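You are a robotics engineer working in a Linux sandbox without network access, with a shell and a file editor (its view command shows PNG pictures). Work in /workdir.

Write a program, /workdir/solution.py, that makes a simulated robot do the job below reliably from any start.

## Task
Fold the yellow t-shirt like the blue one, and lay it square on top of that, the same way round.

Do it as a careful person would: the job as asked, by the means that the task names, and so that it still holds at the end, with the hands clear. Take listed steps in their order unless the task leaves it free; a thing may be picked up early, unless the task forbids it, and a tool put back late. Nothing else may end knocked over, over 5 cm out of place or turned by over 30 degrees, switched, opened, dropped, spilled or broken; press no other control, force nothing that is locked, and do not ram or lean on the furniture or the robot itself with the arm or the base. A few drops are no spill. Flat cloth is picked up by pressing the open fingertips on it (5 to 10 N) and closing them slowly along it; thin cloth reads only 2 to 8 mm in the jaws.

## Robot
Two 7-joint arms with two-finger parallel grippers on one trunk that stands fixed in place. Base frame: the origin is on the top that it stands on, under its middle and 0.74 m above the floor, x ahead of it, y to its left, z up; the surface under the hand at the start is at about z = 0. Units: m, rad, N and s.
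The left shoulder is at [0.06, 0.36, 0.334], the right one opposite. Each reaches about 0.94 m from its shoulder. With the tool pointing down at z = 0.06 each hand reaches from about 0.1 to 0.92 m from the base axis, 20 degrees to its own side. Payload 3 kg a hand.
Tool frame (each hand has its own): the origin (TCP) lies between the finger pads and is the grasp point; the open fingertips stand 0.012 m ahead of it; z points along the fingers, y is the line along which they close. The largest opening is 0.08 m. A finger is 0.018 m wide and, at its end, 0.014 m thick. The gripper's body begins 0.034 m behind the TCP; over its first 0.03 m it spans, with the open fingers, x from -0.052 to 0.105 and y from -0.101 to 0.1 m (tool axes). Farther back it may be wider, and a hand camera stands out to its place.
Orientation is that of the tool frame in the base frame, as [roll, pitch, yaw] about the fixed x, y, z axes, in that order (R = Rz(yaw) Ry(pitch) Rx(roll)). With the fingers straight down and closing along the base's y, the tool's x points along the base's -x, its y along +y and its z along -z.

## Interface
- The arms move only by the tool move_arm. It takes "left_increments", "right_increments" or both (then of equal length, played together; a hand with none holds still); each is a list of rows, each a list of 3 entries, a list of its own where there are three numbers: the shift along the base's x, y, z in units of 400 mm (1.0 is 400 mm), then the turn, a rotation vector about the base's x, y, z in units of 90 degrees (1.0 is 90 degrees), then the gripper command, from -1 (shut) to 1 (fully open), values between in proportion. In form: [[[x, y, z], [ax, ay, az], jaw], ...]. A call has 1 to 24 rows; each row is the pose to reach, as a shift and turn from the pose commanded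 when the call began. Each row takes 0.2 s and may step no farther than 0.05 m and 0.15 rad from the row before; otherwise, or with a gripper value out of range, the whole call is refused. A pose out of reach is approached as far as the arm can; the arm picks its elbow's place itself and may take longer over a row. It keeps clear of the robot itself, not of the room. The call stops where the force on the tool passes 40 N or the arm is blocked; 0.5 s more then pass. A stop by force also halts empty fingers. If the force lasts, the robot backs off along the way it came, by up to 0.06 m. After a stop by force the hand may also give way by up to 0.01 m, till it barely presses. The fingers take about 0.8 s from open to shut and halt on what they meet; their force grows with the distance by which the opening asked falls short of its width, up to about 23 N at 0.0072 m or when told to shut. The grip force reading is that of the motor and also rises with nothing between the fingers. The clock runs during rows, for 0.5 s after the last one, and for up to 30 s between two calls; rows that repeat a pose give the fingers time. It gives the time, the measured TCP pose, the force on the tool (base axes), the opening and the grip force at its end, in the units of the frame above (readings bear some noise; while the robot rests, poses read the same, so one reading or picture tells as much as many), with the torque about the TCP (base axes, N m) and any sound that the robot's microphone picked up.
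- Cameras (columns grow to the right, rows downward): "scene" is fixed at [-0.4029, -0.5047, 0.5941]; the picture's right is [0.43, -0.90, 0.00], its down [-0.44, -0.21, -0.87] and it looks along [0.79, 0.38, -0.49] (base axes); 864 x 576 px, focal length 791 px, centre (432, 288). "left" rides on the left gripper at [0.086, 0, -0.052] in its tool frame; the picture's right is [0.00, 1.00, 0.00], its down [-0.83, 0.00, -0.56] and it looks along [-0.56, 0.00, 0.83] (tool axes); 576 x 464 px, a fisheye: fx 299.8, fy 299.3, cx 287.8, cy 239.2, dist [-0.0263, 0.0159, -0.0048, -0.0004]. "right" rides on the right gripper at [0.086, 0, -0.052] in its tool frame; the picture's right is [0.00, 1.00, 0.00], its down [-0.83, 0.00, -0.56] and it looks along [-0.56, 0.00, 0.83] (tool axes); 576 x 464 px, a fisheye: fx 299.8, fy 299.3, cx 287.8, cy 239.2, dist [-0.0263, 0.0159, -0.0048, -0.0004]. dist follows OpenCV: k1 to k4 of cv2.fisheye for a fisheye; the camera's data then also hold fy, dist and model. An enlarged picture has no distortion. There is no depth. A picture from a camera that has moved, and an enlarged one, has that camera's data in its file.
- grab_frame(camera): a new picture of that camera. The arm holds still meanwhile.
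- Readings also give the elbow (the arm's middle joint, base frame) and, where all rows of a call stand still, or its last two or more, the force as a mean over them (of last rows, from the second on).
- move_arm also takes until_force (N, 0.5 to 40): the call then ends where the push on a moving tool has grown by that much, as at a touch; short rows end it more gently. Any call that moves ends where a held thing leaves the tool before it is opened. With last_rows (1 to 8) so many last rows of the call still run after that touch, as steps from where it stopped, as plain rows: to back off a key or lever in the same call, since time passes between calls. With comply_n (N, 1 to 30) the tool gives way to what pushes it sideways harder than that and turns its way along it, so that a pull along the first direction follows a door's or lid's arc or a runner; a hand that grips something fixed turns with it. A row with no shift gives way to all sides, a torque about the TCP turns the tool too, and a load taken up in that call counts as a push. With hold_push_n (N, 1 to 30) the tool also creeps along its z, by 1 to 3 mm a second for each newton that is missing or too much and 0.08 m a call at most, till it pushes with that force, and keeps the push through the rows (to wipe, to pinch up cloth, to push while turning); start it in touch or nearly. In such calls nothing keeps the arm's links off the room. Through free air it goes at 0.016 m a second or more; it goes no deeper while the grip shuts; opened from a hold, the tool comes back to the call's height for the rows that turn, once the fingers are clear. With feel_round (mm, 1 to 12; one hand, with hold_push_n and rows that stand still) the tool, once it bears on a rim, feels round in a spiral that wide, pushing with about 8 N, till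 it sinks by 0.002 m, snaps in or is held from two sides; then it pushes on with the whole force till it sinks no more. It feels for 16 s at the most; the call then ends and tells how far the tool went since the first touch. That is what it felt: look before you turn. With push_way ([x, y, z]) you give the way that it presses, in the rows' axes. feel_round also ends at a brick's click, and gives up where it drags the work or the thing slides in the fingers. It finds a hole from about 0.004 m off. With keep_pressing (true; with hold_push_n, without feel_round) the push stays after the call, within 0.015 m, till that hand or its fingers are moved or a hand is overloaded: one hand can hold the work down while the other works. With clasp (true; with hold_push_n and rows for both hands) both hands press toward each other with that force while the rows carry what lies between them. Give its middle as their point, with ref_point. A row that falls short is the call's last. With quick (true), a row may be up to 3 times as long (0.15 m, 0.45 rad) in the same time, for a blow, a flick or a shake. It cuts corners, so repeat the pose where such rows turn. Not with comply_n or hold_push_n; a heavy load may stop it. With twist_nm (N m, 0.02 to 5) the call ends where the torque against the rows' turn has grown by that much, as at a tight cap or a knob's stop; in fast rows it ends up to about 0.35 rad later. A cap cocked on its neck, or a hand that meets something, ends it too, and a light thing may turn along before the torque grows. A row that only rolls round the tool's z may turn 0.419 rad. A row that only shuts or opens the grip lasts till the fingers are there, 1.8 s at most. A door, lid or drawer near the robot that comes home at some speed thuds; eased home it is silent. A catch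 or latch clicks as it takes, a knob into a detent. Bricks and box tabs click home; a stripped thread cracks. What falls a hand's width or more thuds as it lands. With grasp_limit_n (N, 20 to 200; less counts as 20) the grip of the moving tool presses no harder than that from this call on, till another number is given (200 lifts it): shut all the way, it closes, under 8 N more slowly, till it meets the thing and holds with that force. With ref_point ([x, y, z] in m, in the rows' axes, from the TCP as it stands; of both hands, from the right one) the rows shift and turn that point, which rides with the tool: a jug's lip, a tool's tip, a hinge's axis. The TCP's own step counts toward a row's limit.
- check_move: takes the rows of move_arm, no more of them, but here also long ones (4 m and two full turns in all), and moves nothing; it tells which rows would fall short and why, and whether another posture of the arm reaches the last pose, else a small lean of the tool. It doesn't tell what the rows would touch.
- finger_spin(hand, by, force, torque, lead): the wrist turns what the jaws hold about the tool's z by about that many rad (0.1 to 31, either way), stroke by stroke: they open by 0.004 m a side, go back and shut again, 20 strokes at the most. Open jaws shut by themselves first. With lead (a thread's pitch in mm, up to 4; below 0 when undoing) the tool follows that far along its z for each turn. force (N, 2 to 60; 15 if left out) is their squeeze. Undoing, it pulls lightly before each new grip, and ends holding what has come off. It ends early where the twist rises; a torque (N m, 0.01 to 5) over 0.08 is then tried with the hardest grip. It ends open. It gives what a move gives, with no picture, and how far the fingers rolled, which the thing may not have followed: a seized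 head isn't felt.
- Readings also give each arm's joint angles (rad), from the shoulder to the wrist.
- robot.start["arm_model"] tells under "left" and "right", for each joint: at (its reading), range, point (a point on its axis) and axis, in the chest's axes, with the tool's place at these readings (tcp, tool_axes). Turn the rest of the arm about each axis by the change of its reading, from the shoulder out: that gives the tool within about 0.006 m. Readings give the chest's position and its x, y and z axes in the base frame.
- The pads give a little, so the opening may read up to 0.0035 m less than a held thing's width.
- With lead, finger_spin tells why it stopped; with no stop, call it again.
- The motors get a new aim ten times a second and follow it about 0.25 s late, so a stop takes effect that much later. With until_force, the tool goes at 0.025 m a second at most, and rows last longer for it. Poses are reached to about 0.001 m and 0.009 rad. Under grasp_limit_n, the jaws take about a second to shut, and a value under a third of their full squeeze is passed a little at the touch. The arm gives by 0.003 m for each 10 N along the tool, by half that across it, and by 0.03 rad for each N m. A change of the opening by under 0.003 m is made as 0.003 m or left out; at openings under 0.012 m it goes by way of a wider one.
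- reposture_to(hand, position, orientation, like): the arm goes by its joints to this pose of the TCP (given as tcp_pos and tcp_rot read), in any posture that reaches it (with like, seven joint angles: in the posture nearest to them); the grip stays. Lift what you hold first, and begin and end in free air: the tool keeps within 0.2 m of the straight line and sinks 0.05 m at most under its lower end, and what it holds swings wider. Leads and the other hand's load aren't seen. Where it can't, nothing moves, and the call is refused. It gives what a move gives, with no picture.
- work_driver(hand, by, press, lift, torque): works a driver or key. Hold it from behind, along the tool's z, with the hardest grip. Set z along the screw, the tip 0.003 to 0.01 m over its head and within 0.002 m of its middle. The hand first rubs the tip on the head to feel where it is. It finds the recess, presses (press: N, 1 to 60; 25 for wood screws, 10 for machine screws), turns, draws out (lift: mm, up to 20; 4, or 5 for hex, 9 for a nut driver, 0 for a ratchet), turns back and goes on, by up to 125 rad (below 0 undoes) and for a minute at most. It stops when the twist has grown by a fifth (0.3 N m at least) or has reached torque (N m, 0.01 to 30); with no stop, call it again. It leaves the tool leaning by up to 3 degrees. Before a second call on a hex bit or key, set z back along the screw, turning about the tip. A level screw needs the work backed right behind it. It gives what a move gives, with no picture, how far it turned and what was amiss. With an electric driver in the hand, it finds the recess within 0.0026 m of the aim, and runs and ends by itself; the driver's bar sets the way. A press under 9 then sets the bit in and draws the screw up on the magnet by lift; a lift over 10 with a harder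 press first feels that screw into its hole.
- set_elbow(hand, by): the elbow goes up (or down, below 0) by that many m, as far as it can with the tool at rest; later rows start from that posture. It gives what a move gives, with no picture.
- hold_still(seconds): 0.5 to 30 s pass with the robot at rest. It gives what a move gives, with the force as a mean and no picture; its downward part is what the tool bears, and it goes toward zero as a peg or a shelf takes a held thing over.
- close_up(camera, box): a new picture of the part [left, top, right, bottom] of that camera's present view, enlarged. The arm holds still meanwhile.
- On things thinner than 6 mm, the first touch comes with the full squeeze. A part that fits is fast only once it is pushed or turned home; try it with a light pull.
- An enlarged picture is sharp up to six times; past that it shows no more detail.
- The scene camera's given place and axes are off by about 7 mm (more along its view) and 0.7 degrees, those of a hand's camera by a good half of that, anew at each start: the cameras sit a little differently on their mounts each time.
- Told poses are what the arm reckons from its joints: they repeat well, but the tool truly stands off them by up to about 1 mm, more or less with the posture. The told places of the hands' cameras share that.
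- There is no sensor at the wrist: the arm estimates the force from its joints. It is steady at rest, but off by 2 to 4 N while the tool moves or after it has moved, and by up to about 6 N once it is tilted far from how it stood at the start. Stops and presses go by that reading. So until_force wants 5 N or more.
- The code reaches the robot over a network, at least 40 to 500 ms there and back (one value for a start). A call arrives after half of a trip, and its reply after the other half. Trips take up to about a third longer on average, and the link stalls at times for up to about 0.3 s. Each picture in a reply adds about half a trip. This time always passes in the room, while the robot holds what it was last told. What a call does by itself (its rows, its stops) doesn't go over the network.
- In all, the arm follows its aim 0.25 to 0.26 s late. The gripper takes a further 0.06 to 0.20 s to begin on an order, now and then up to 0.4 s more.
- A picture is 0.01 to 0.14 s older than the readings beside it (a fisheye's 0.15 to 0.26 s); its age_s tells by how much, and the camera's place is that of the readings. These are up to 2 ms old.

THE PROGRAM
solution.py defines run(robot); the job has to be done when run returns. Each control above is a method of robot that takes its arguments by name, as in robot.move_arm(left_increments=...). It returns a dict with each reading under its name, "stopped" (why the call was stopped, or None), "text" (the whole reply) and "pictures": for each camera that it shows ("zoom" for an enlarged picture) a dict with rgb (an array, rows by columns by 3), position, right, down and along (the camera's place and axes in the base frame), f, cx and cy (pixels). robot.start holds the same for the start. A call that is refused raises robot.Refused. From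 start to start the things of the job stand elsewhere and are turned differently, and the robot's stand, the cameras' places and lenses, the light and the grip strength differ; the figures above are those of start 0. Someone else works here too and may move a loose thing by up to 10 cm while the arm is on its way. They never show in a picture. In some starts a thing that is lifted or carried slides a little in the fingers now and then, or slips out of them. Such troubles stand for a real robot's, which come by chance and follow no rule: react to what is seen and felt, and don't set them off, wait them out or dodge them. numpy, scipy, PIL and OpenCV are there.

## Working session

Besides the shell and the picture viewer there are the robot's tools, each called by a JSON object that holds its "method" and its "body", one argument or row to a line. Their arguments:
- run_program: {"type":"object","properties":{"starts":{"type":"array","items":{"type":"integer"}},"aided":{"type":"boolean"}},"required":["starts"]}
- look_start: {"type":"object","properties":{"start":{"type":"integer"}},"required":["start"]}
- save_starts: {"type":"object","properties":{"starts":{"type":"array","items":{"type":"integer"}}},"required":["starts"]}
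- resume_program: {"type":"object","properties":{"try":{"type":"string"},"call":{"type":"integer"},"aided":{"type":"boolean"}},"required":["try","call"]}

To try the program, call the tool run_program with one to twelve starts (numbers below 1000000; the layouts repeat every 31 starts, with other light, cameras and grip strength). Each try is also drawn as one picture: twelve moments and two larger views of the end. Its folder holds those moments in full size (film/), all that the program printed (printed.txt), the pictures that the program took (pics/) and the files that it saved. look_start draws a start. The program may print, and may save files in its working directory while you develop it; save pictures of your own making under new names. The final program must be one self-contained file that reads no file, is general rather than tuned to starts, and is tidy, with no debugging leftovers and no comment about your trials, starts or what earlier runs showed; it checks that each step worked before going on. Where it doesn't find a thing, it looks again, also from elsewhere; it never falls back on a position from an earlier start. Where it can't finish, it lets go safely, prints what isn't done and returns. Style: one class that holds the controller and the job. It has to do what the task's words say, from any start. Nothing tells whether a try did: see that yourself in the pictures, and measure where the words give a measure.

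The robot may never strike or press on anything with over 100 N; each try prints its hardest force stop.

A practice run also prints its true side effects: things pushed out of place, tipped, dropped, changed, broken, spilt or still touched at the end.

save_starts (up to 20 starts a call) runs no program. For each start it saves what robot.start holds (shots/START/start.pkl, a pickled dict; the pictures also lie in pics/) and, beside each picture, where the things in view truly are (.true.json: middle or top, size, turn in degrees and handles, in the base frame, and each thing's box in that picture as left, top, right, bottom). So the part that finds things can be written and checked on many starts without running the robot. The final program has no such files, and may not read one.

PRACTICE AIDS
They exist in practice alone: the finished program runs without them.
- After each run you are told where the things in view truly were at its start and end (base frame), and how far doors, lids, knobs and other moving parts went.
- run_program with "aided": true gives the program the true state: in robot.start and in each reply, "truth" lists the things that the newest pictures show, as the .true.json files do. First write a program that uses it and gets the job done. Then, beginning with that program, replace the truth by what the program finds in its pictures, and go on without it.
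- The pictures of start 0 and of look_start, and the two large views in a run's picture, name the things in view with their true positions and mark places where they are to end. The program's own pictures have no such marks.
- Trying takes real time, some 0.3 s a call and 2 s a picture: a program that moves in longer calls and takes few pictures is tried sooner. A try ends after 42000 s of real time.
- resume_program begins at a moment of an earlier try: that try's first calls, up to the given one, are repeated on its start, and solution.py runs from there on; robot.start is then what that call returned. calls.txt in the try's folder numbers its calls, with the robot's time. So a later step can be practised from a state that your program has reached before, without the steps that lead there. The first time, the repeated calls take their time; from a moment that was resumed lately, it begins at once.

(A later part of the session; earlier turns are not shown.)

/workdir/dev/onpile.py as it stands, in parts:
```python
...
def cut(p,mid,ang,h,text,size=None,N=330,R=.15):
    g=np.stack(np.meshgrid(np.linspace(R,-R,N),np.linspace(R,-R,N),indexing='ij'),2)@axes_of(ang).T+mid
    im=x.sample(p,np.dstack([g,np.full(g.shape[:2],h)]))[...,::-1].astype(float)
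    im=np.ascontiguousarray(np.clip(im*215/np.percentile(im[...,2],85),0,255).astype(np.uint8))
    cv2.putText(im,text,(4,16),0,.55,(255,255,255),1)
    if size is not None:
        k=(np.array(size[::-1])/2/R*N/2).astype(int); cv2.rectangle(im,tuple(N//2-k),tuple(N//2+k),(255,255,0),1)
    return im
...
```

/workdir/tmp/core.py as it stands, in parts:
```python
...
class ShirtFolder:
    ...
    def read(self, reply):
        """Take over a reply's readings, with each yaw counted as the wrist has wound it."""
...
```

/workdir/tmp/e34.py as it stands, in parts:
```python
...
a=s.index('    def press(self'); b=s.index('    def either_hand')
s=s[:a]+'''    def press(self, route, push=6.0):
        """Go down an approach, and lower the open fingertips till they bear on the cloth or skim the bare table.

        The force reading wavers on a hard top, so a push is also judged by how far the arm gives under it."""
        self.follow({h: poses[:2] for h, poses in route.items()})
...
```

```bash
cd /workdir; for n in 124 134 167 152 161; do echo == $n; grep -E " (packet|carry|folding|square|check|ACCEPT|REJECT|moved|push|short|STOP)|TROUBLE|drawn|pushed" runs/057_start$n/log.txt | grep -v "grown" | sed -e 's/ q=\[[^]]*\]//g' -e 's/ poses=.*//' | cut -c1-215; done
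```

```text
== 124
  22.3    69 press z=[20.] push=[8.4] gave=[4.2]
  41.9   390 press z=[14.9] push=[1.5] gave=[0.586]
  43.0   405 press z=[14.6] push=[2.7] gave=[0.973]
  44.0   417 press z=[14.6] push=[2.7] gave=[1.359]
  45.1   428 press z=[14.4] push=[3.6] gave=[1.546]
  65.3   640 press z=[17.3] push=[9.2] gave=[3.5]
  82.2   871 STOP stopped in row 6 (left hand): the force on the tool changed by as much as was asked; the commanded pose now lies on the row's line, as far a
 120.3  1079 press z=[15.2 14.2] push=[2.7 0.2] gave=[ 1.4   -0.391]
 121.4  1099 press z=[15.1 14.4] push=[4.4 0.2] gave=[ 2.998 -0.191]
 163.4  1467 press z=[15.2 15.2] push=[1.1 3.4] gave=[1.4 1.4]
 164.5  1475 press z=[14.8 15. ] push=[5.  4.1] gave=[1.672 2.121]
 202.4  1827 press z=[15.6 15. ] push=[1.9 3.7] gave=[1.005 0.649]
 203.4  1841 press z=[15.4 14.8] push=[4.1 6.7] gave=[2.009 1.347]
 233.7  2055 press z=[18.6 18.1] push=[0.7 0.7] gave=[0.168 0.8  ]
 234.8  2077 press z=[18.6 17.2] push=[0.3 0.7] gave=[0.168 0.557]
 235.9  2096 press z=[18.6 15.9] push=[0.4 1. ] gave=[0.168 0.088]
 275.5  2408 press z=[52.4] push=[2.5] gave=[1.6]
 276.7  2410 press z=[50.8] push=[2.8] gave=[1.193]
 277.8  2412 press z=[50.1] push=[4.8] gave=[2.093]
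 283.2  2422 state drawn l:[ 0.38   0.314  0.52  -0.004  0.347 -0.001] F[0.9, -2.1, 0.4] w=0.0791 r:[ 0.385 -0.431  0.05  -0.749  0.187 -0.001] F[-1.9, -1.5, 5.7] w=0.0698 shift=[0.158 0.169]
 295.5  2437 packet box=[0.347 0.096 1.636 0.207 0.171] over=0.008 fill=1.008
 295.5  2437 carry hang=0.18 gaps=[0.041 0.038]
 336.4  2588 press z=[21.5 18.6] push=[8.4 3.6] gave=[3.5 0.6]
 337.4  2613 press z=[21.6 18.7] push=[8.2 3.3] gave=[3.6   1.517]
 339.8  2675 folding pile=[ 0.38  -0.436  0.063  0.219  0.181] end=[ 1.307  0.674 -0.22   1.726 -0.431 -0.156]
 364.9  3001 packet box=[ 0.376 -0.454 -0.009  0.23   0.162] over=0.011 fill=0.966
 364.9  3001 square shift=[0.    0.016]
 364.9  3012 check front=0.646 offset=[0.    0.003] bare=0.02 rough=0.08399999886751175 miss=0.02 turn=-0.072 size=[0.241 0.172]
 380.7  3012 REJECT the shirt does not lie square on the pile
 385.0  3017 moved pile=[ 0.38  -0.436  0.063  0.219  0.181] home=[ 0.227 -0.599]
 385.0  3017 push hand=right shift=[ 0.01  -0.152]
 403.6  3105 state pushed l:[0.38  0.312 0.52  0.063 0.358 0.009] F[0.0, -0.7, 0.2] w=0.0777 r:[ 0.382 -0.483  0.018  1.634  0.299 -0.004] F[0.0, 0.2, -1.1] w=0.0783
 410.0  3113 moved pile=[ 0.391 -0.592  0.074  0.219  0.181] home=[ 0.227 -0.599]
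 410.0  3114 push hand=right shift=[-0.164 -0.012]
 426.6  3221 state pushed l:[0.38  0.312 0.52  0.041 0.356 0.009] F[-0.5, -1.0, -0.2] w=0.0777 r:[ 0.351 -0.595  0.019  0.077  0.297  0.007] F[1.6, 0.0, -0.6] w=0.0783
 431.7  3227 moved pile=[ 0.21  -0.607  0.127  0.219  0.181] home=[ 0.227 -0.599]
 431.7  3230 packet box=[ 0.206 -0.624  0.048  0.235  0.163] over=0.01 fill=0.967
 431.7  3230 square shift=[0.002 0.015]
 431.7  3235 check front=0.826 offset=[0.004 0.001] bare=0.02 rough=0.0820000022649765 miss=0.02 turn=-0.079 size=[0.247 0.172]
 439.2  3235 ACCEPT
== 134
  22.4    68 press z=[20.5] push=[8.5] gave=[4.7]
  41.5   393 press z=[16.1] push=[3.] gave=[1.642]
  42.5   408 press z=[15.9] push=[5.4] gave=[2.252]
  66.7   671 press z=[15.1] push=[1.6] gave=[1.3]
  67.7   687 press z=[14.8] push=[6.1] gave=[2.6]
 114.6  1072 press z=[16.1 14.3] push=[5.5 0.9] gave=[2.288 0.189]
 115.6  1086 press z=[16.1 14.3] push=[5.5 0.9] gave=[2.288 0.479]
 116.6  1105 press z=[16.1 14. ] push=[5.6 2.9] gave=[2.288 0.468]
 153.9  1434 press z=[15.3 15.3] push=[3.9 1.3] gave=[1.5 1.5]
 154.9  1444 press z=[15.3 15.3] push=[4.  1.8] gave=[1.5   2.143]
 197.8  1775 press z=[16.5 15.1] push=[2.3 1.7] gave=[0.607 1.3  ]
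 198.8  1791 press z=[16.3 15. ] push=[4.4 1.7] gave=[1.714 2.171]
 242.3  2038 press z=[19.1 18.2] push=[ 0.3 -0.6] gave=[0.436 0.12 ]
 296.8  2295 press z=[51.9] push=[6.7] gave=[1.1]
 298.0  2297 press z=[51.3] push=[8.] gave=[1.556]
 299.0  2299 press z=[51.] push=[7.9] gave=[2.053]
 305.8  2312 state drawn l:[ 0.38   0.306  0.52  -0.287  0.745  0.086] F[2.9, -0.3, 1.7] w=0.078 r:[ 0.386 -0.43   0.05  -0.933  0.372  0.   ] F[-4.4, -2.3, 9.0] w=0.0705 shift=[0.225 0.158]
 331.2  2342 packet box=[0.35  0.086 1.583 0.203 0.165] over=0.007 fill=1.016
 331.2  2342 carry hang=0.175 gaps=[0.042 0.038]
 371.2  2482 press z=[20.5 19.1] push=[3.5 1.4] gave=[2.5 1.1]
 372.2  2502 press z=[20.4 18.6] push=[3.6 1.8] gave=[2.4   1.521]
 374.0  2538 folding pile=[ 0.38  -0.431  0.025  0.217  0.179] end=[ 1.28   0.579 -0.25   1.567 -0.546 -0.181]
 403.1  2935 packet box=[ 0.39  -0.44   0.003  0.218  0.166] over=0.012 fill=1.011
 403.1  2935 square shift=[-0.011  0.012]
 403.1  2943 check front=0.541 offset=[-0.001 -0.01 ] bare=0.006 rough=0.11999999731779099 miss=0.015 turn=-0.023 size=[0.224 0.184]
 413.4  2943 ACCEPT
 417.2  2947 moved pile=[ 0.38  -0.431  0.025  0.217  0.179] home=[ 0.16  -0.588]
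 417.2  2947 push hand=right shift=[ 0.004 -0.151]
 435.4  3028 state pushed l:[0.38  0.304 0.52  0.021 0.354 0.004] F[2.1, -1.3, 1.5] w=0.078 r:[ 0.382 -0.478  0.019  1.596  0.299  0.007] F[-1.7, 0.7, -1.4] w=0.08
 441.7  3036 moved pile=[ 0.385 -0.586  0.03   0.217  0.179] home=[ 0.16  -0.588]
 441.7  3036 push hand=right shift=[-0.225 -0.007]
 461.2  3180 state pushed l:[0.38  0.304 0.52  0.021 0.354 0.004] F[1.7, 0.3, 1.2] w=0.078 r:[ 0.284 -0.589  0.019  0.032  0.303  0.004] F[0.2, 0.6, -0.3] w=0.08
 467.0  3187 moved pile=[ 0.151 -0.592  0.109  0.217  0.179] home=[ 0.16  -0.588]
 467.0  3189 packet box=[ 0.162 -0.602  0.084  0.225  0.163] over=0.013 fill=1.018
 467.0  3189 square shift=[-0.011  0.014]
 467.0  3195 check front=0.66 offset=[ 0.006 -0.01 ] bare=0.006 rough=0.11500000208616257 miss=0.02 turn=-0.025 size=[0.237 0.183]
 475.4  3195 ACCEPT
== 167
  22.3    64 press z=[20.4] push=[12.2] gave=[4.6]
  23.5    83 press z=[20.5] push=[11.2] gave=[3.2]
  24.6   101 press z=[21.2] push=[6.7] gave=[2.4]
  45.4   388 press z=[16.2] push=[7.] gave=[1.882]
  70.9   605 press z=[15.2] push=[5.6] gave=[1.2]
 117.1   959 press z=[14.9 15.4] push=[3.1 0.7] gave=[0.996 1.071]
 118.3   972 press z=[14.5 15.3] push=[6.3 1. ] gave=[1.993 0.971]
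 166.4  1475 press z=[15.2 15.2] push=[3.8 4.9] gave=[1.4 1.4]
 167.6  1483 press z=[14.9 15.2] push=[6.7 5. ] gave=[1.774 1.4  ]
 208.8  1851 press z=[14.7 15.2] push=[2.4 3.3] gave=[0.762 1.298]
 209.9  1871 press z=[14.5 15. ] push=[5.7 5.1] gave=[1.723 2.227]
 223.4  2133 STOP stopped in row 6 (right hand): the force on the tool changed by as much as was asked; the commanded pose now lies on the row's line, as far 
 248.5  2327 press z=[14.7 14.9] push=[1.5 3. ] gave=[0.9 1.1]
 249.7  2340 press z=[14.5 14.5] push=[2.3 5.8] gave=[1.868 1.826]
 285.9  2497 press z=[19.2 17.6] push=[-0.8  0.4] gave=[0.013 0.3  ]
 287.0  2510 press z=[19.2 16.8] push=[-0.8  1. ] gave=[0.013 0.362]
 339.9  2727 press z=[52.1] push=[6.1] gave=[1.3]
 341.1  2729 press z=[50.5] push=[5.9] gave=[1.079]
 342.3  2731 press z=[49.7] push=[7.] gave=[1.706]
 343.4  2733 press z=[49.4] push=[10.] gave=[2.506]
 346.4  2738 state drawn l:[ 0.38   0.304  0.52  -0.278  0.674  0.1  ] F[-0.8, 1.9, 1.8] w=0.0799 r:[ 0.385 -0.431  0.049 -0.765  0.167  0.001] F[-3.6, -5.5, 8.5] w=0.0692 shift=[0.07  0.073]
 382.5  2775 packet box=[0.354 0.127 1.499 0.208 0.206] over=0.014 fill=0.989
 382.5  2775 state TROUBLE stack the shirt is not folded neatly l:[0.372 0.124 0.52  0.002 0.353 0.002] F[0.2, 1.7, 0.5] w=0.0799 r:[ 0.38  -0.339  0.52  -0.002  0.349  0.002] F[1.4, -0.7, -0.1] w=0.0799
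 400.1  2832 press z=[17.3] push=[6.7] gave=[1.5]
 422.1  3122 press z=[16.] push=[5.2] gave=[2.2]
 448.7  3372 press z=[16.3] push=[5.3] gave=[2.5]
 464.6  3571 STOP stopped in row 5 (left hand): the force on the tool changed by as much as was asked; the commanded pose now lies on the row's line, as far a
 497.9  3705 press z=[15.5 14.9] push=[-0.2  3.7] gave=[-0.154  1.1  ]
 499.0  3714 press z=[15.5 14.7] push=[-0.2  5.5] gave=[-0.154  2.124]
 513.4  3881 STOP stopped in row 4 (left hand): the force on the tool changed by as much as was asked; the commanded pose now lies on the row's line, as far a
 539.0  3987 press z=[15.1 14.9] push=[0.  5.5] gave=[1.3 1.1]
 540.1  3993 press z=[14.8 14.9] push=[1.9 5.5] gave=[1.813 1.1  ]
 578.8  4175 press z=[15.7 15.1] push=[0.5 4.7] gave=[1.9 1.3]
 618.3  4468 press z=[14.7 16.2] push=[4.1 1.6] gave=[0.9   1.135]
 619.5  4482 press z=[14.6 16. ] push=[5.  4.1] gave=[1.495 1.769]
 620.7  4497 press z=[14.5 16. ] push=[6.4 4.2] gave=[1.395 2.404]
 666.3  4614 press z=[17.1 18.9] push=[1.  0.3] gave=[-0.233 -0.033]
 700.0  4742 packet box=[ 0.342 -0.163 -1.565  0.206  0.173] over=0.004 fill=1.01
 700.0  4742 carry hang=0.175 gaps=[0.038 0.043]
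 728.3  4812 press z=[20.2 20.2] push=[1.  3.9] gave=[1.304 0.878]
 729.5  4832 press z=[19.8 19.8] push=[2.5 5. ] gave=[1.924 1.244]
 731.5  4873 folding pile=[ 0.383 -0.434  0.546  0.215  0.177] end=[-4.293  0.549 -0.056  2.116 -0.184 -0.463]
 757.0  5078 packet box=[ 0.378 -0.428  0.502  0.213  0.18 ] over=0.008 fill=1.005
 757.0  5078 square shift=[-0.001 -0.006]
 757.0  5085 check front=0.476 offset=[-0.001  0.003] bare=0.0 rough=0.12200000137090683 miss=0.014 turn=-0.044 size=[0.222 0.193]
 766.9  5085 ACCEPT
 770.0  5089 moved pile=[ 0.383 -0.434  0.546  0.215  0.177] home=[ 0.315 -0.503]
 770.0  5091 push hand=left shift=[ 0.013 -0.021]
 785.8  5140 state pushed l:[ 0.34  -0.367  0.019 -1.025 -0.3    0.002] F[0.1, 2.3, 0.2] w=0.0798 r:[ 0.413 -0.433  0.52   0.005  0.344  0.004] F[1.4, 0.4, -1.0] w=0.0799
 792.7  5154 moved pile=[ 0.398 -0.458  0.525  0.215  0.177] home=[ 0.315 -0.503]
 792.7  5154 push hand=right shift=[-0.082 -0.047]
 806.4  5239 state pushed l:[ 0.38   0.302  0.52   0.004  0.347 -0.002] F[-0.7, 1.1, 0.2] w=0.0798 r:[ 0.422 -0.445  0.019  0.531  0.302  0.002] F[1.8, 0.2, -1.2] w=0.0799
 811.6  5248 moved pile=[ 0.306 -0.512  0.578  0.215  0.177] home=[ 0.315 -0.503]
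 811.6  5250 packet box=[ 0.302 -0.507  0.534  0.214  0.181] over=0.008 fill=1.004
 811.6  5250 square shift=[-0.001 -0.006]
 811.6  5256 check front=0.497 offset=[-0.001  0.002] bare=0.0 rough=0.10899999737739563 miss=0.013 turn=-0.045 size=[0.223 0.192]
 820.1  5256 ACCEPT
== 152
  23.8    73 press z=[20.2] push=[9.7] gave=[4.4]
  45.9   403 press z=[15.2] push=[4.] gave=[1.078]
  47.1   415 press z=[14.9] push=[5.7] gave=[1.638]
  69.7   660 press z=[18.6] push=[9.4] gave=[4.8]
  82.5   881 STOP stopped in row 1 (left hand): the held thing left the tool; the commanded pose is now the measured one
  82.5   881 state TROUBLE shake_out the shirt slipped from the fingers l:[ 0.419  0.144  0.366 -2.138  0.     0.002] F[-0.6, 1.2, 0.6] w=0.0 r:[ 0.419 -0.275  0.37   1.61  -0.025  0.007] F[0.4, -0.5, 0.3] w=0.0045
 110.8  1082 press z=[15.] push=[1.1] gave=[-0.8]
 112.0  1112 press z=[14.1] push=[1.] gave=[-0.2]
 113.2  1135 press z=[13.] push=[2.] gave=[-0.7]
 135.1  1498 press z=[15.3] push=[3.1] gave=[1.5]
 136.3  1515 press z=[15.] push=[4.7] gave=[2.178]
 161.8  1926 press z=[16.1] push=[4.7] gave=[2.3]
 178.2  2216 STOP stopped in row 5 (left hand): the force on the tool changed by as much as was asked; the commanded pose now lies on the row's line, as far a
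 210.2  2426 press z=[16.] push=[-2.3] gave=[0.2]
 211.5  2445 press z=[15.3] push=[-1.9] gave=[1.243]
 212.7  2459 press z=[14.8] push=[0.] gave=[1.443]
 234.2  2735 press z=[15.6] push=[4.] gave=[1.8]
 235.4  2752 press z=[15.2] push=[6.1] gave=[2.256]
 252.6  2972 STOP stopped in row 6 (left hand): the force on the tool changed by as much as was asked; the commanded pose now lies on the row's line, as far a
 282.3  3138 press z=[14.5] push=[3.5] gave=[0.7]
 283.6  3152 press z=[14.4] push=[5.1] gave=[1.6]
 309.0  3363 press z=[15.7] push=[3.7] gave=[1.206]
 310.2  3372 press z=[15.4] push=[6.7] gave=[1.711]
 323.1  3502 STOP stopped in row 5 (left hand): the force on the tool changed by as much as was asked; the commanded pose now lies on the row's line, as far a
 344.1  3672 press z=[15.2] push=[5.1] gave=[1.4]
 356.5  3778 STOP stopped in row 6 (left hand): the force on the tool changed by as much as was asked; the commanded pose now lies on the row's line, as far a
 390.4  3909 press z=[14.5 15.1] push=[3.3 1.6] gave=[0.7   0.565]
 391.6  3918 press z=[14.3 15.1] push=[5.5 1.6] gave=[1.489 0.565]
 406.4  4017 STOP stopped in row 6 (right hand): the force on the tool changed by as much as was asked; the commanded pose now lies on the row's line, as far 
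 435.6  4118 press z=[14.7 15.2] push=[3.7 4.1] gave=[0.9 1.4]
 436.8  4129 press z=[14.5 15.1] push=[4.7 5.3] gave=[1.517 1.953]
 451.2  4266 STOP stopped in row 6 (right hand): the force on the tool changed by as much as was asked; the commanded pose now lies on the row's line, as far 
 477.6  4413 press z=[14.8 15.5] push=[2.6 5.5] gave=[1.  1.7]
 478.8  4427 press z=[14.7 15.5] push=[3.2 5.5] gave=[1.899 1.7  ]
 518.9  4631 press z=[15.9 15.5] push=[1.2 2.6] gave=[1.042 1.7  ]
 520.2  4636 press z=[15.8 15.4] push=[1.9 2.8] gave=[1.585 1.6  ]
 522.3  4647 press z=[15.6 15.4] push=[2.9 2.9] gave=[1.927 1.6  ]
 563.1  4754 press z=[19.4 17.2] push=[3.2 2.1] gave=[ 0.673 -0.296]
 564.3  4764 press z=[19.4 17.2] push=[3.1 2.1] gave=[ 0.945 -0.092]
 565.5  4773 press z=[18.7 17.2] push=[3.  2.1] gave=[0.518 0.112]
 566.8  4781 press z=[18.7 16.7] push=[3.  1.8] gave=[ 0.518 -0.184]
 606.8  4963 press z=[51.] push=[7.5] gave=[0.2]
 608.0  4964 press z=[50.8] push=[4.7] gave=[1.038]
 609.3  4966 press z=[49.6] push=[9.8] gave=[1.521]
 610.5  4968 STOP stopped in row 3 (right hand): the force on the tool passed its limit at 40 N (the readings are from after the stop); the commanded pose is 
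 610.5  4968 state TROUBLE stack stopped in row 3 (right hand): the force on the tool passed its limit at 40 N (the readings are from after the stop); the commanded pose is now the measured one l:[0.382 0.307 0.52  
 631.1  4985 press z=[52.1] push=[2.6] gave=[1.3]
 632.5  4987 press z=[51.] push=[5.7] gave=[1.669]
 633.7  4989 press z=[49.9] push=[7.4] gave=[1.669]
 634.9  4991 press z=[49.4] push=[10.8] gave=[2.23]
 638.8  4996 state drawn l:[0.381 0.307 0.52  0.007 0.347 0.007] F[-2.9, 0.6, 0.6] w=0.078 r:[ 0.385 -0.43   0.05  -0.728  0.182  0.   ] F[-1.8, -3.8, 9.5] w=0.071 shift=[0.099 0.109]
 650.0  5009 packet box=[0.343 0.086 1.583 0.205 0.171] over=0.009 fill=1.015
 650.0  5009 carry hang=0.173 gaps=[0.047 0.047]
 668.5  5062 press z=[20.4 19.9] push=[3.2 1.3] gave=[1.14 0.64]
 669.7  5079 press z=[19.5 18.2] push=[4.  2.3] gave=[1.371 0.307]
 670.9  5096 press z=[19.5 18.2] push=[3.9 2.2] gave=[1.878 0.307]
 673.1  5140 folding pile=[ 0.38  -0.435 -0.255  0.215  0.178] end=[-1.868 -0.284  0.303  1.462 -0.154  0.294]
 700.1  5505 packet box=[ 0.366 -0.445 -0.29   0.218  0.172] over=0.007 fill=1.01
 700.1  5505 square shift=[0.01  0.015]
 700.1  5512 check front=0.431 offset=[-0.01  -0.011] bare=0.012 rough=0.11599999666213989 miss=0.017 turn=-0.036 size=[0.226 0.182]
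 709.9  5512 ACCEPT
 713.4  5516 moved pile=[ 0.38  -0.435 -0.255  0.215  0.178] home=[ 0.283 -0.542]
 713.4  5517 push hand=right shift=[-0.032 -0.124]
 730.9  5599 state pushed l:[ 0.38   0.307  0.52  -0.002  0.354 -0.002] F[-3.0, -0.1, 2.0] w=0.08 r:[ 0.374 -0.458  0.019  1.311  0.304  0.   ] F[0.0, 0.3, 0.8] w=0.0785
 737.0  5609 moved pile=[ 0.348 -0.561 -0.25   0.215  0.178] home=[ 0.283 -0.542]
 737.0  5609 push hand=right shift=[-0.065  0.017]
 750.0  5668 state pushed l:[ 0.38   0.307  0.52  -0.002  0.354 -0.002] F[-3.3, -0.7, 1.9] w=0.08 r:[ 0.401 -0.575  0.018 -0.25   0.3    0.002] F[1.4, -1.7, 2.0] w=0.0785
 755.3  5676 moved pile=[ 0.269 -0.541 -0.201  0.215  0.178] home=[ 0.283 -0.542]
 755.3  5678 packet box=[ 0.255 -0.551 -0.237  0.218  0.171] over=0.008 fill=1.013
 755.3  5678 square shift=[0.011 0.016]
 755.3  5684 check front=0.439 offset=[-0.007 -0.008] bare=0.013 rough=0.11299999803304672 miss=0.018 turn=-0.037 size=[0.227 0.181]
 764.7  5684 ACCEPT
== 161
  22.7    48 press z=[16.3] push=[1.1] gave=[0.5]
  24.0    59 press z=[14.4] push=[2.4] gave=[0.556]
  25.3    71 press z=[13.9] push=[4.2] gave=[0.944]
  60.3   501 press z=[17.8] push=[9.2] gave=[4.]
  61.6   516 press z=[18.1] push=[7.2] gave=[2.8]
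  86.8   933 press z=[16.8] push=[7.3] gave=[3.]
 113.7  1410 press z=[16.] push=[5.6] gave=[2.2]
 127.0  1605 STOP stopped in row 2 (right hand): the force on the tool changed by as much as was asked; the commanded pose now lies on the row's line, as far 
 147.3  1991 press z=[14.9] push=[3.2] gave=[1.1]
 148.7  2021 press z=[14.8] push=[5.8] gave=[2.4]
 162.5  2300 STOP stopped in row 1 (right hand): the force on the tool changed by as much as was asked; the commanded pose now lies on the row's line, as far 
 183.5  2537 press z=[14.6] push=[3.] gave=[0.8]
 184.8  2551 press z=[14.5] push=[3.4] gave=[1.8]
 197.4  2709 STOP stopped in row 6 (right hand): the force on the tool changed by as much as was asked; the commanded pose now lies on the row's line, as far 
 228.0  2884 press z=[14.9] push=[0.9] gave=[1.1]
 229.3  2897 press z=[14.5] push=[2.3] gave=[1.925]
 255.7  3152 press z=[17.5] push=[8.9] gave=[3.7]
 265.7  3259 STOP stopped in row 3 (right hand): the force on the tool changed by as much as was asked; the commanded pose now lies on the row's line, as far 
 284.1  3370 press z=[14.4] push=[2.6] gave=[0.6]
 285.5  3378 press z=[14.3] push=[3.5] gave=[1.4]
 286.9  3385 press z=[14.1] push=[5.6] gave=[1.881]
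 303.5  3559 STOP stopped in row 5 (right hand): the force on the tool changed by as much as was asked; the commanded pose now lies on the row's line, as far 
 321.5  3692 press z=[17.4] push=[3.9] gave=[3.6]
 334.8  3840 STOP stopped in row 6 (right hand): the force on the tool changed by as much as was asked; the commanded pose now lies on the row's line, as far 
 376.8  4013 press z=[14.6] push=[0.6] gave=[0.8]
 378.2  4021 press z=[14.3] push=[1.9] gave=[1.6]
 404.6  4199 press z=[15.4] push=[4.3] gave=[1.6]
 421.9  4351 STOP stopped in row 6 (right hand): the force on the tool changed by as much as was asked; the commanded pose now lies on the row's line, as far 
 459.7  4564 press z=[14.9 14.3] push=[1.4 0.1] gave=[1.1 0.5]
 461.1  4575 press z=[14.7 13.6] push=[ 1.9 -0.1] gave=[1.973 0.594]
 511.2  4800 press z=[14.8 15.3] push=[1.6 2.4] gave=[1.  1.5]
 512.5  4816 press z=[14.5 14.9] push=[2.7 5.4] gave=[1.929 2.746]
 554.7  5045 press z=[15.7 14.8] push=[0.9 2.2] gave=[0.468 1.   ]
 556.0  5056 press z=[15.5 14.5] push=[1.7 5.8] gave=[1.036 2.   ]
 557.2  5069 press z=[15.4 14.5] push=[2.1 6. ] gave=[1.504 2.   ]
 558.6  5079 press z=[15.2 14.5] push=[3.7 5.9] gave=[1.772 2.   ]
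 585.9  5229 press z=[20.  18.2] push=[1.  1.3] gave=[0.474 0.187]
 587.3  5250 press z=[19.1 17.4] push=[ 1.9 -0.4] gave=[ 0.148 -0.226]
 624.1  5452 press z=[51.9] push=[2.6] gave=[1.1]
 625.5  5454 press z=[49.2] push=[4.1] gave=[1.4]
 626.8  5456 press z=[48.2] push=[6.4] gave=[3.4]
 628.1  5459 press z=[47.3] push=[10.2] gave=[4.132]
 632.8  5467 state drawn l:[ 0.383 -0.208  0.047 -1.92  -0.003 -0.004] F[-2.8, 1.4, 9.5] w=0.0712 r:[ 0.36  -0.144  0.52  -0.001  0.349 -0.004] F[0.2, 2.0, 1.2] w=0.0799 shift=[ 0.178 -0.065]
 636.7  5471 short ['left hand out of reach, approached as far as the arm can: row 5 (row 5: the arm would meet the other arm; short by 0.023 m and 0.017 rad)']
 665.1  5495 packet box=[0.341 0.118 1.519 0.202 0.178] over=0.007 fill=1.007
 665.1  5495 carry hang=0.177 gaps=[0.04  0.038]
 685.3  5549 press z=[18.5 18.4] push=[1.7 0.8] gave=[0.5 0.4]
 686.6  5570 press z=[18.5 18.6] push=[1.6 0.8] gave=[0.5   0.842]
 687.8  5595 press z=[18.5 17.8] push=[1.6 1.5] gave=[0.5   0.484]
 694.0  5706 state TROUBLE stack a pinch caught too little l:[ 0.411  0.012  0.049 -3.21  -0.237 -0.111] F[0.3, -0.3, 1.2] w=0.0245 r:[ 0.261  0.019  0.048 -0.014 -0.213  0.115] F[-0.2, 0.6, -0.2] w=0.0251
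 715.3  5726 packet box=[0.34  0.125 1.546 0.204 0.176] over=0.01 fill=1.013
 715.3  5726 carry hang=0.172 gaps=[0.047 0.048]
 733.5  5770 press z=[19.7 18.9] push=[ 2.  -0.5] gave=[ 0.44 -0.36]
 734.8  5793 press z=[19.3 19. ] push=[ 1.7 -0.5] gave=[0.593 0.423]
 736.1  5812 press z=[19.3 18. ] push=[ 1.7 -1.6] gave=[0.593 0.206]
 742.5  5919 state TROUBLE stack a pinch caught too little l:[ 0.411  0.028  0.05  -3.048 -0.321 -0.11 ] F[0.8, 2.0, -0.1] w=0.0247 r:[ 0.266  0.031  0.048  0.027 -0.13   0.108] F[-0.5, 1.4, -0.4] w=0.0247
 764.7  5940 packet box=[0.343 0.126 1.504 0.2   0.175] over=0.013 fill=1.017
 764.7  5940 carry hang=0.159 gaps=[0.056 0.056]
 784.8  5985 press z=[21.2 20.6] push=[ 1.1 -1.3] gave=[0.68 0.08]
 786.1  6006 press z=[19.6 19.6] push=[ 0.4 -0.6] gave=[0.671 0.196]
 787.4  6029 press z=[18.6 19.7] push=[ 0.7 -0.8] gave=[0.247 0.296]
 788.8  6055 press z=[18.6 19.7] push=[ 0.7 -0.7] gave=[0.247 0.512]
 790.1  6081 press z=[18.7 18.8] push=[ 0.7 -0.6] gave=[ 0.347 -0.172]
 796.0  6186 state TROUBLE stack a pinch caught too little l:[ 0.411  0.038  0.049 -3.177 -0.197 -0.109] F[1.7, 0.6, 1.3] w=0.025 r:[ 0.266  0.047  0.049  0.123 -0.276  0.11 ] F[-2.5, -0.9, -1.0] w=0.0252
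 818.6  6211 packet box=[0.347 0.131 1.428 0.199 0.178] over=0.012 fill=1.017
 818.6  6211 carry hang=0.15 gaps=[0.067 0.065]
 839.3  6262 press z=[22.2 21.9] push=[1.3 4.2] gave=[0.42 0.12]
 840.6  6282 press z=[21.1 22. ] push=[1.1 4.3] gave=[1.057 0.22 ]
 841.9  6298 press z=[20.4 22. ] push=[1.4 4.2] gave=[0.993 0.22 ]
 848.2  6384 state TROUBLE stack a pinch caught too little l:[ 0.41   0.044  0.05  -2.947 -0.454 -0.112] F[0.0, 2.1, 0.1] w=0.0246 r:[ 0.263  0.066  0.051 -0.135  0.056  0.112] F[0.3, 1.4, 0.7] w=0.0251
```

```bash
cd /workdir && ls runs/057_start124/v*; cat dev/onpile.py; ls runs/057_start124/pics | tail -30
```

```text
runs/057_start124/v01_tip.png
runs/057_start124/v02_tip.png
runs/057_start124/v03_slanting.png
runs/057_start124/v04_lie.png
runs/057_start124/v05_grips.png
runs/057_start124/v06_lie.png
runs/057_start124/v07_fold.png
runs/057_start124/v08_strip.png
runs/057_start124/v09_half.png
runs/057_start124/v10_hem.png
runs/057_start124/v11_hem.png
runs/057_start124/v12_packet.png
runs/057_start124/v13_carry.png
runs/057_start124/v14_packet.png
runs/057_start124/v15_square.png
runs/057_start124/v16_moved.png
runs/057_start124/v17_moved.png
runs/057_start124/v18_moved.png
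runs/057_start124/v19_packet.png
runs/057_start124/v20_square.png
"""packet before the carry and every look on the pile, per run"""
import sys,re; sys.path[:0]=['/workdir/dev','/workdir']
import numpy as np, cv2, glob, vis, os
from solution import *
x=ShirtFolder.__new__(ShirtFolder); ims=[]
def cut(p,mid,ang,h,text,size=None,N=330,R=.15):
    g=np.stack(np.meshgrid(np.linspace(R,-R,N),np.linspace(R,-R,N),indexing='ij'),2)@axes_of(ang).T+mid
    im=x.sample(p,np.dstack([g,np.full(g.shape[:2],h)]))[...,::-1].astype(float)
    im=np.ascontiguousarray(np.clip(im*215/np.percentile(im[...,2],85),0,255).astype(np.uint8))
    cv2.putText(im,text,(4,16),0,.55,(255,255,255),1)
    if size is not None:
        k=(np.array(size[::-1])/2/R*N/2).astype(int); cv2.rectangle(im,tuple(N//2-k),tuple(N//2+k),(255,255,0),1)
    return im
for r in sys.argv[1:]:
    d=f"/workdir/runs/{r.replace('_','_start')}"; L=open(d+'/log.txt').read().splitlines()
    ts=np.array([float(l.split()[1]) for l in open(d+'/calls.txt') if 'close_up' in l])
    zs=sorted(glob.glob(d+'/pics/*zoom.png'),key=lambda f:int(os.path.basename(f).split('_')[0]))
    pic=lambda l:vis.load(zs[int(np.argmin(np.abs(ts-float(l.split()[0]))))])
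    vec=lambda l,k:np.array(re.search(k+r'=\[([^]]*)',l)[1].split(),float)
    for i,l in enumerate(L):
        if ' folding ' in l:
            pk=next(m for m in L[:i][::-1] if ' packet ' in m); b=vec(pk,'box'); v=vec(l,'pile')
            sq=next((m for m in L[i:] if ' square miss' in m),None)
            if not sq: continue
            ims.append(cut(pic(pk),b[:2],b[2],.01,r+' before'))
            ims.append(cut(pic(sq),v[:2],v[2],.045,r,v[3:]))
ims+=[ims[0]*0]*(-len(ims)%6)
cv2.imwrite('tmp/a.png',np.vstack([np.hstack(ims[i:i+6]) for i in range(0,len(ims),6)]))
159_scene.json
159_scene.png
164_right.json
164_right.png
165_zoom.json
165_zoom.png
169_right.json
169_right.png
172_right.json
172_right.png
174_right.json
174_right.png
175_zoom.json
175_zoom.png
182_right.json
182_right.png
183_zoom.json
183_zoom.png
190_right.json
190_right.png
191_zoom.json
191_zoom.png
192_right.json
192_right.png
193_zoom.json
193_zoom.png
196_right.json
196_right.png
198_right.json
198_right.png
```

```bash
cd /workdir && python - <<'EOF'
s=open('dev/onpile.py').read()
s=s.replace("' square miss' in m","' packet ' in m")
s=s.replace("""            ims.append(cut(pic(sq),v[:2],v[2],.045,r,v[3:]))
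""","""            ims.append(cut(pic(sq),v[:2],v[2],.045,r,v[3:]))
            mv=[m for m in L[i:] if ' moved ' in m]
            if mv: v=vec(mv[-1],'pile'); ims.append(cut(pic(mv[-1]),v[:2],v[2],.045,'home',v[3:]))
""")
open('dev/onpile.py','w').write(s)
EOF
python dev/onpile.py 057_124 057_134 057_167 057_152; grep -h pinched runs/057_start161/log.txt | tail -5 | sed -e 's/ q=\[[^]]*\]//g' | cut -c1-200; grep -E " (lie|strip|past|half|hem) " runs/057_start161/log.txt | cut -c1-170;  grep -E " (lie|strip|past|half|hem) " runs/057_start167/log.txt | cut -c1-170
```

```text
 589.6  5278 pinched l:[0.409 0.141 0.02  0.097 0.583 0.107] F[1.3, 0.1, 1.1] w=0.0032 r:[ 0.279  0.152  0.018 -0.103 -0.198  0.112] F[-1.0, -1.3, 2.6] w=0.0035
 690.5  5645 pinched l:[ 0.413  0.041  0.019 -3.21  -0.237 -0.111] F[0.7, -0.1, 3.2] w=0.0035 r:[ 0.262  0.049  0.018 -0.014 -0.213  0.115] F[-1.0, 0.0, 3.9] w=0.0061
 738.9  5861 pinched l:[ 0.412  0.057  0.02  -3.048 -0.323 -0.109] F[-0.5, 0.3, 3.9] w=0.0067 r:[ 0.267  0.061  0.019  0.027 -0.131  0.107] F[0.3, -0.3, 2.4] w=0.0047
 792.6  6128 pinched l:[ 0.413  0.067  0.02  -3.177 -0.199 -0.109] F[-2.0, -0.6, 4.9] w=0.006 r:[ 0.268  0.078  0.02   0.121 -0.276  0.11 ] F[0.3, -0.1, 2.5] w=0.0052
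 844.7  6334 pinched l:[ 0.415  0.074  0.021 -2.947 -0.454 -0.112] F[0.8, 1.4, 2.0] w=0.0046 r:[ 0.268  0.096  0.022 -0.135  0.056  0.112] F[-0.3, -0.3, 2.2] w=0.0061
 496.9  4770 lie shape=[0.107 0.148 0.16  0.136 0.415 0.441 0.057 0.563] error=0.005 front=0.591
 541.1  5016 lie shape=[0.084 0.079 0.151 0.155 0.421 0.437 0.022 0.876] error=0.002 front=0.14
 573.5  5193 strip box=[0.357 0.33  1.502 0.42  0.167] over=0.007
 573.5  5193 past past=0.009
 573.5  5193 half landing=[0.362 0.527] radius=0.189
 594.4  5352 hem shift=[-0.005 -0.012] spans=[0.132 0.134]
 594.4  5359 hem shift=[-0.003 -0.008] spans=[0.146 0.134]
 154.4  1450 lie shape=[0.111 0.138 0.154 0.138 0.417 0.431 0.01  0.582] error=0.004 front=0.152
 195.7  1811 lie shape=[ 0.079  0.145  0.136  0.174  0.43   0.4   -0.179  0.999] error=0.005 front=0.586
 236.9  2297 lie shape=[ 0.094  0.059  0.13   0.166  0.431  0.413 -0.101  0.995] error=0.004 front=0.167
 262.3  2445 strip box=[0.357 0.023 1.58  0.416 0.176] over=0.008
 262.3  2445 past past=0.006
 262.3  2445 half landing=[0.351 0.209] radius=0.184
 292.4  2585 hem shift=[-0.003 -0.002] spans=[0.146 0.149]
 292.4  2592 hem shift=[ 0.003 -0.003] spans=[0.158 0.149]
 526.7  3970 lie shape=[0.105 0.158 0.146 0.112 0.383 0.434 0.124 0.755] error=0.004 front=0.288
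 566.4  4148 lie shape=[0.082 0.061 0.158 0.171 0.435 0.428 0.025 0.943] error=0.003 front=0.783
 605.5  4436 lie shape=[0.077 0.07  0.151 0.14  0.431 0.437 0.006 0.995] error=0.003 front=0.3
 635.9  4570 strip box=[ 0.354 -0.056 -1.574  0.425  0.162] over=0.007
 635.9  4570 past past=0.003
 635.9  4570 half landing=[ 0.347 -0.263] radius=0.194
 673.3  4672 hem shift=[0.002 0.015] spans=[0.124 0.124]
 673.3  4677 hem shift=[-0.006  0.009] spans=[0.124 0.124]
```

View /workdir/tmp/a.png

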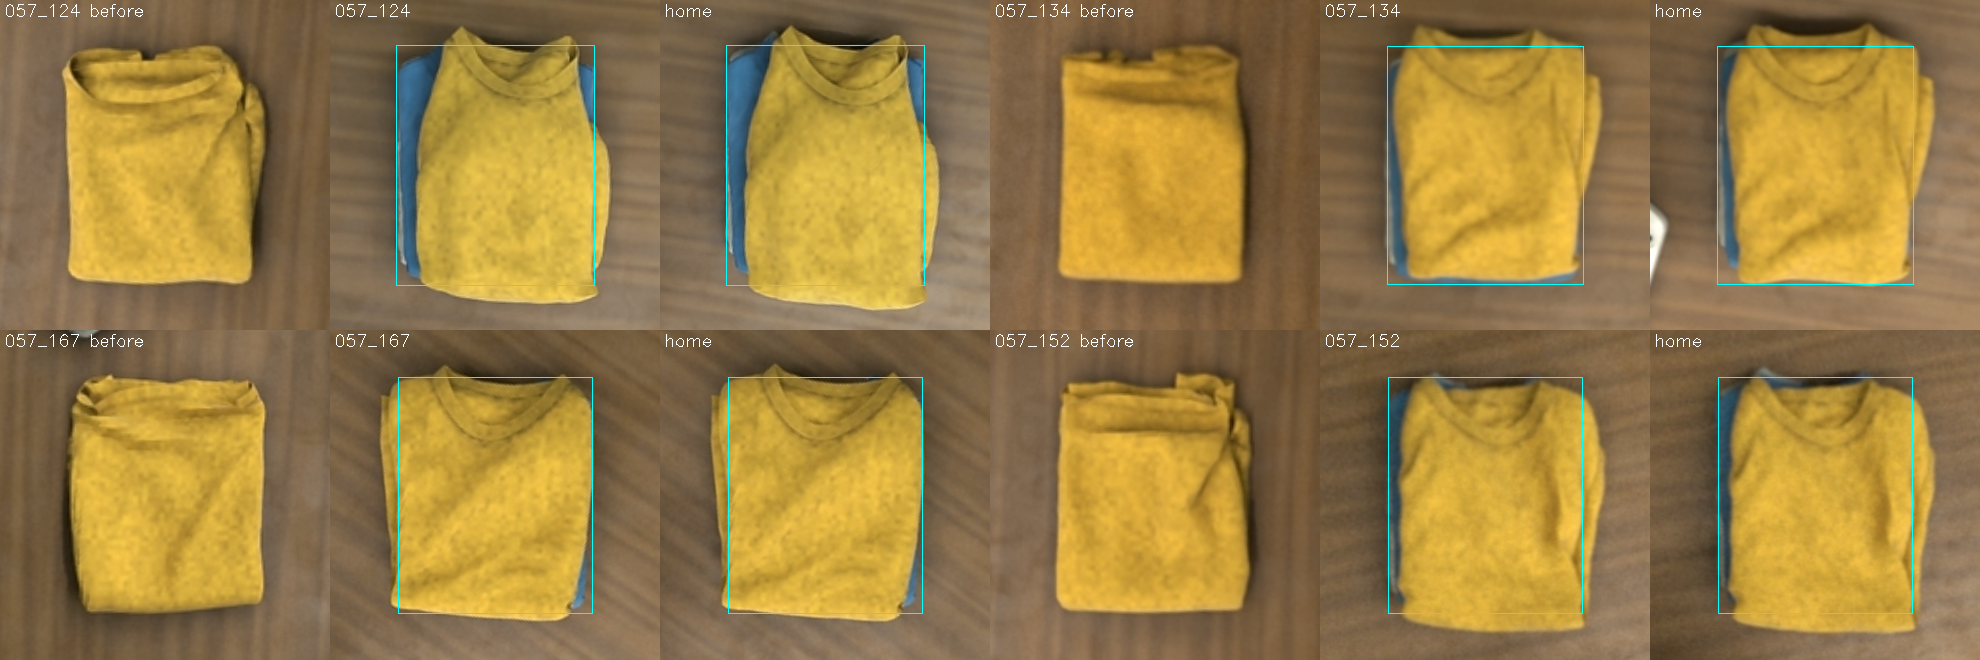

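```bash
cd /workdir && cat > dev/lat.py <<'EOF'
import glob,re,sys,numpy as np
vec=lambda l,k:np.array(re.search(k+r'=\[([^]]*)',l)[1].split(),float)
for d in sorted(glob.glob('runs/0[3-9]*_start*')):
    if d[5:8]<sys.argv[1]: continue
    try: L=open(d+'/log.txt').read().splitlines()
    except: continue
    for i,l in enumerate(L):
        if ' folding ' in l and 'pile=' in l:
            if 'drawn=' in l and np.abs(vec(l,'drawn')).max()>0.01: continue
            b=vec(next(m for m in L[:i][::-1] if ' packet ' in m),'box'); v=vec(l,'pile')
            nxt=next((j for j in range(i+1,len(L)) if ' folding ' in L[j]),len(L))
            sq=next((m for m in L[i:nxt] if ' square ' in m and 'shift=' in m),None); pk=next((m for m in L[i:nxt] if ' packet ' in m),None)
            if not sq or not pk: continue
            s=-vec(sq,'shift'); a=vec(pk,'box'); neck=np.sign(np.sin(b[2]))
            e=vec(l,'end').reshape(2,3); lat=np.array([-np.sin(v[2]),np.cos(v[2])])
            lean=[-np.sin(t)*(np.array([np.cos(y),np.sin(y)])@lat)*neck for y,t,_ in e]
            print(d[5:],'neck',int(neck),'head %5.2f y %5.2f'%(v[2],v[1]),'ahead %6.3f  far %6.3f boxfar %6.3f turnfar %6.3f'%(s[0],s[1]*neck,(a[:2]-v[:2])@lat*neck,neck*((a[2]-v[2]+3.1416)%6.2832-3.1416)),'lean',np.round(lean,2),'w %.3f>%.3f l %.3f>%.3f'%(b[4],a[4],b[3],a[3]))
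EOF
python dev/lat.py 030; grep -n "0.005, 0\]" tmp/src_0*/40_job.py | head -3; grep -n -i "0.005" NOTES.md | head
```

```text
033_start40 neck -1 head -2.99 y  0.29 ahead  0.004  far  0.005 boxfar  0.004 turnfar  0.034 lean [-0.46  0.23] w 0.165>0.169 l 0.202>0.223
033_start47 neck -1 head -3.13 y  0.32 ahead -0.004  far  0.003 boxfar -0.000 turnfar -0.032 lean [-0.19  0.24] w 0.161>0.180 l 0.210>0.209
033_start55 neck -1 head -2.59 y  0.18 ahead -0.007  far  0.016 boxfar -0.001 turnfar  0.007 lean [-0.07  0.06] w 0.170>0.204 l 0.210>0.206
034_start91 neck -1 head  2.60 y  0.07 ahead -0.001  far  0.005 boxfar  0.004 turnfar -0.014 lean [-0.2   0.09] w 0.162>0.180 l 0.207>0.213
035_start104 neck -1 head -0.54 y -0.47 ahead  0.002  far  0.004 boxfar -0.006 turnfar  0.070 lean [ 0.13 -0.59] w 0.186>0.195 l 0.204>0.233
035_start64 neck -1 head  2.61 y  0.29 ahead  0.001  far -0.016 boxfar -0.012 turnfar -0.063 lean [-0.26  0.23] w 0.174>0.183 l 0.207>0.228
037_start137 neck 1 head -0.12 y -0.21 ahead -0.003  far  0.006 boxfar  0.004 turnfar -0.041 lean [-0.14 -0.47] w 0.175>0.200 l 0.201>0.225
037_start57 neck 1 head  0.31 y -0.33 ahead  0.004  far -0.008 boxfar -0.007 turnfar -0.007 lean [-0.42  0.45] w 0.176>0.180 l 0.203>0.215
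037_start65 neck -1 head  3.10 y  0.11 ahead  0.001  far  0.002 boxfar  0.001 turnfar  0.056 lean [-0.23 -0.01] w 0.168>0.176 l 0.202>0.226
037_start69 neck -1 head -3.04 y  0.23 ahead  0.001  far  0.006 boxfar  0.004 turnfar  0.050 lean [-0.27  0.36] w 0.169>0.182 l 0.206>0.216
037_start71 neck -1 head -3.00 y  0.28 ahead  0.007  far -0.004 boxfar  0.004 turnfar -0.005 lean [-0.44  0.52] w 0.158>0.179 l 0.214>0.207
037_start78 neck -1 head -3.13 y  0.32 ahead -0.000  far  0.003 boxfar  0.005 turnfar -0.004 lean [-0.37  0.49] w 0.166>0.180 l 0.202>0.234
037_start84 neck -1 head  3.05 y  0.23 ahead  0.004  far -0.003 boxfar -0.001 turnfar -0.003 lean [-0.41  0.04] w 0.167>0.175 l 0.204>0.217
037_start89 neck -1 head  3.09 y  0.18 ahead  0.012  far  0.012 boxfar  0.007 turnfar  0.094 lean [-0.32  0.28] w 0.175>0.185 l 0.204>0.217
054_start101 neck -1 head -2.92 y  0.10 ahead -0.005  far -0.011 boxfar -0.012 turnfar  0.082 lean [-0.09  0.05] w 0.169>0.202 l 0.203>0.220
054_start108 neck -1 head  2.81 y  0.21 ahead  0.010  far -0.012 boxfar -0.017 turnfar -0.129 lean [-0.25  0.33] w 0.192>0.183 l 0.204>0.204
054_start111 neck -1 head -3.00 y  0.22 ahead -0.001  far -0.011 boxfar -0.006 turnfar -0.040 lean [-0.29  0.5 ] w 0.168>0.181 l 0.207>0.211
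054_start114 neck -1 head  3.09 y  0.15 ahead -0.006  far -0.006 boxfar -0.006 turnfar  0.018 lean [-0.45  0.18] w 0.175>0.186 l 0.211>0.204
054_start116 neck -1 head  2.72 y  0.17 ahead -0.003  far  0.005 boxfar  0.006 turnfar  0.008 lean [-0.23  0.44] w 0.170>0.174 l 0.202>0.211
054_start121 neck -1 head -0.25 y -0.54 ahead  0.000  far  0.003 boxfar -0.005 turnfar -0.031 lean [ 0.44 -0.46] w 0.172>0.183 l 0.206>0.207
054_start97 neck -1 head -2.76 y  0.25 ahead -0.012  far  0.017 boxfar  0.017 turnfar  0.033 lean [-0.38  0.42] w 0.169>0.186 l 0.210>0.204
054_start98 neck -1 head  3.01 y  0.23 ahead  0.005  far -0.008 boxfar -0.004 turnfar -0.052 lean [-0.51  0.14] w 0.171>0.183 l 0.204>0.218
057_start124 neck 1 head  0.06 y -0.44 ahead -0.000  far -0.016 boxfar -0.018 turnfar -0.072 lean [-0.59  0.42] w 0.171>0.162 l 0.207>0.230
057_start134 neck 1 head  0.03 y -0.43 ahead  0.011  far -0.012 boxfar -0.009 turnfar -0.022 lean [-0.52  0.52] w 0.165>0.166 l 0.203>0.218
057_start152 neck 1 head -0.26 y -0.43 ahead -0.010  far -0.015 boxfar -0.013 turnfar -0.035 lean [-0.28  0.15] w 0.171>0.172 l 0.205>0.218
057_start167 neck -1 head  0.55 y -0.43 ahead  0.001  far -0.006 boxfar -0.008 turnfar  0.044 lean [ 0.52 -0.18] w 0.173>0.180 l 0.206>0.213
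tmp/src_028/40_job.py:385:        shift = (box.middle - self.pile.middle) @ axes_of(self.pile.heading) - [0.005, 0]
tmp/src_033/40_job.py:385:        start = box.middle + (inner - box.middle @ out) * out + [0.005, 0]
tmp/src_034/40_job.py:394:        start = box.middle + (inner - box.middle @ out) * out + [0.005, 0]
```

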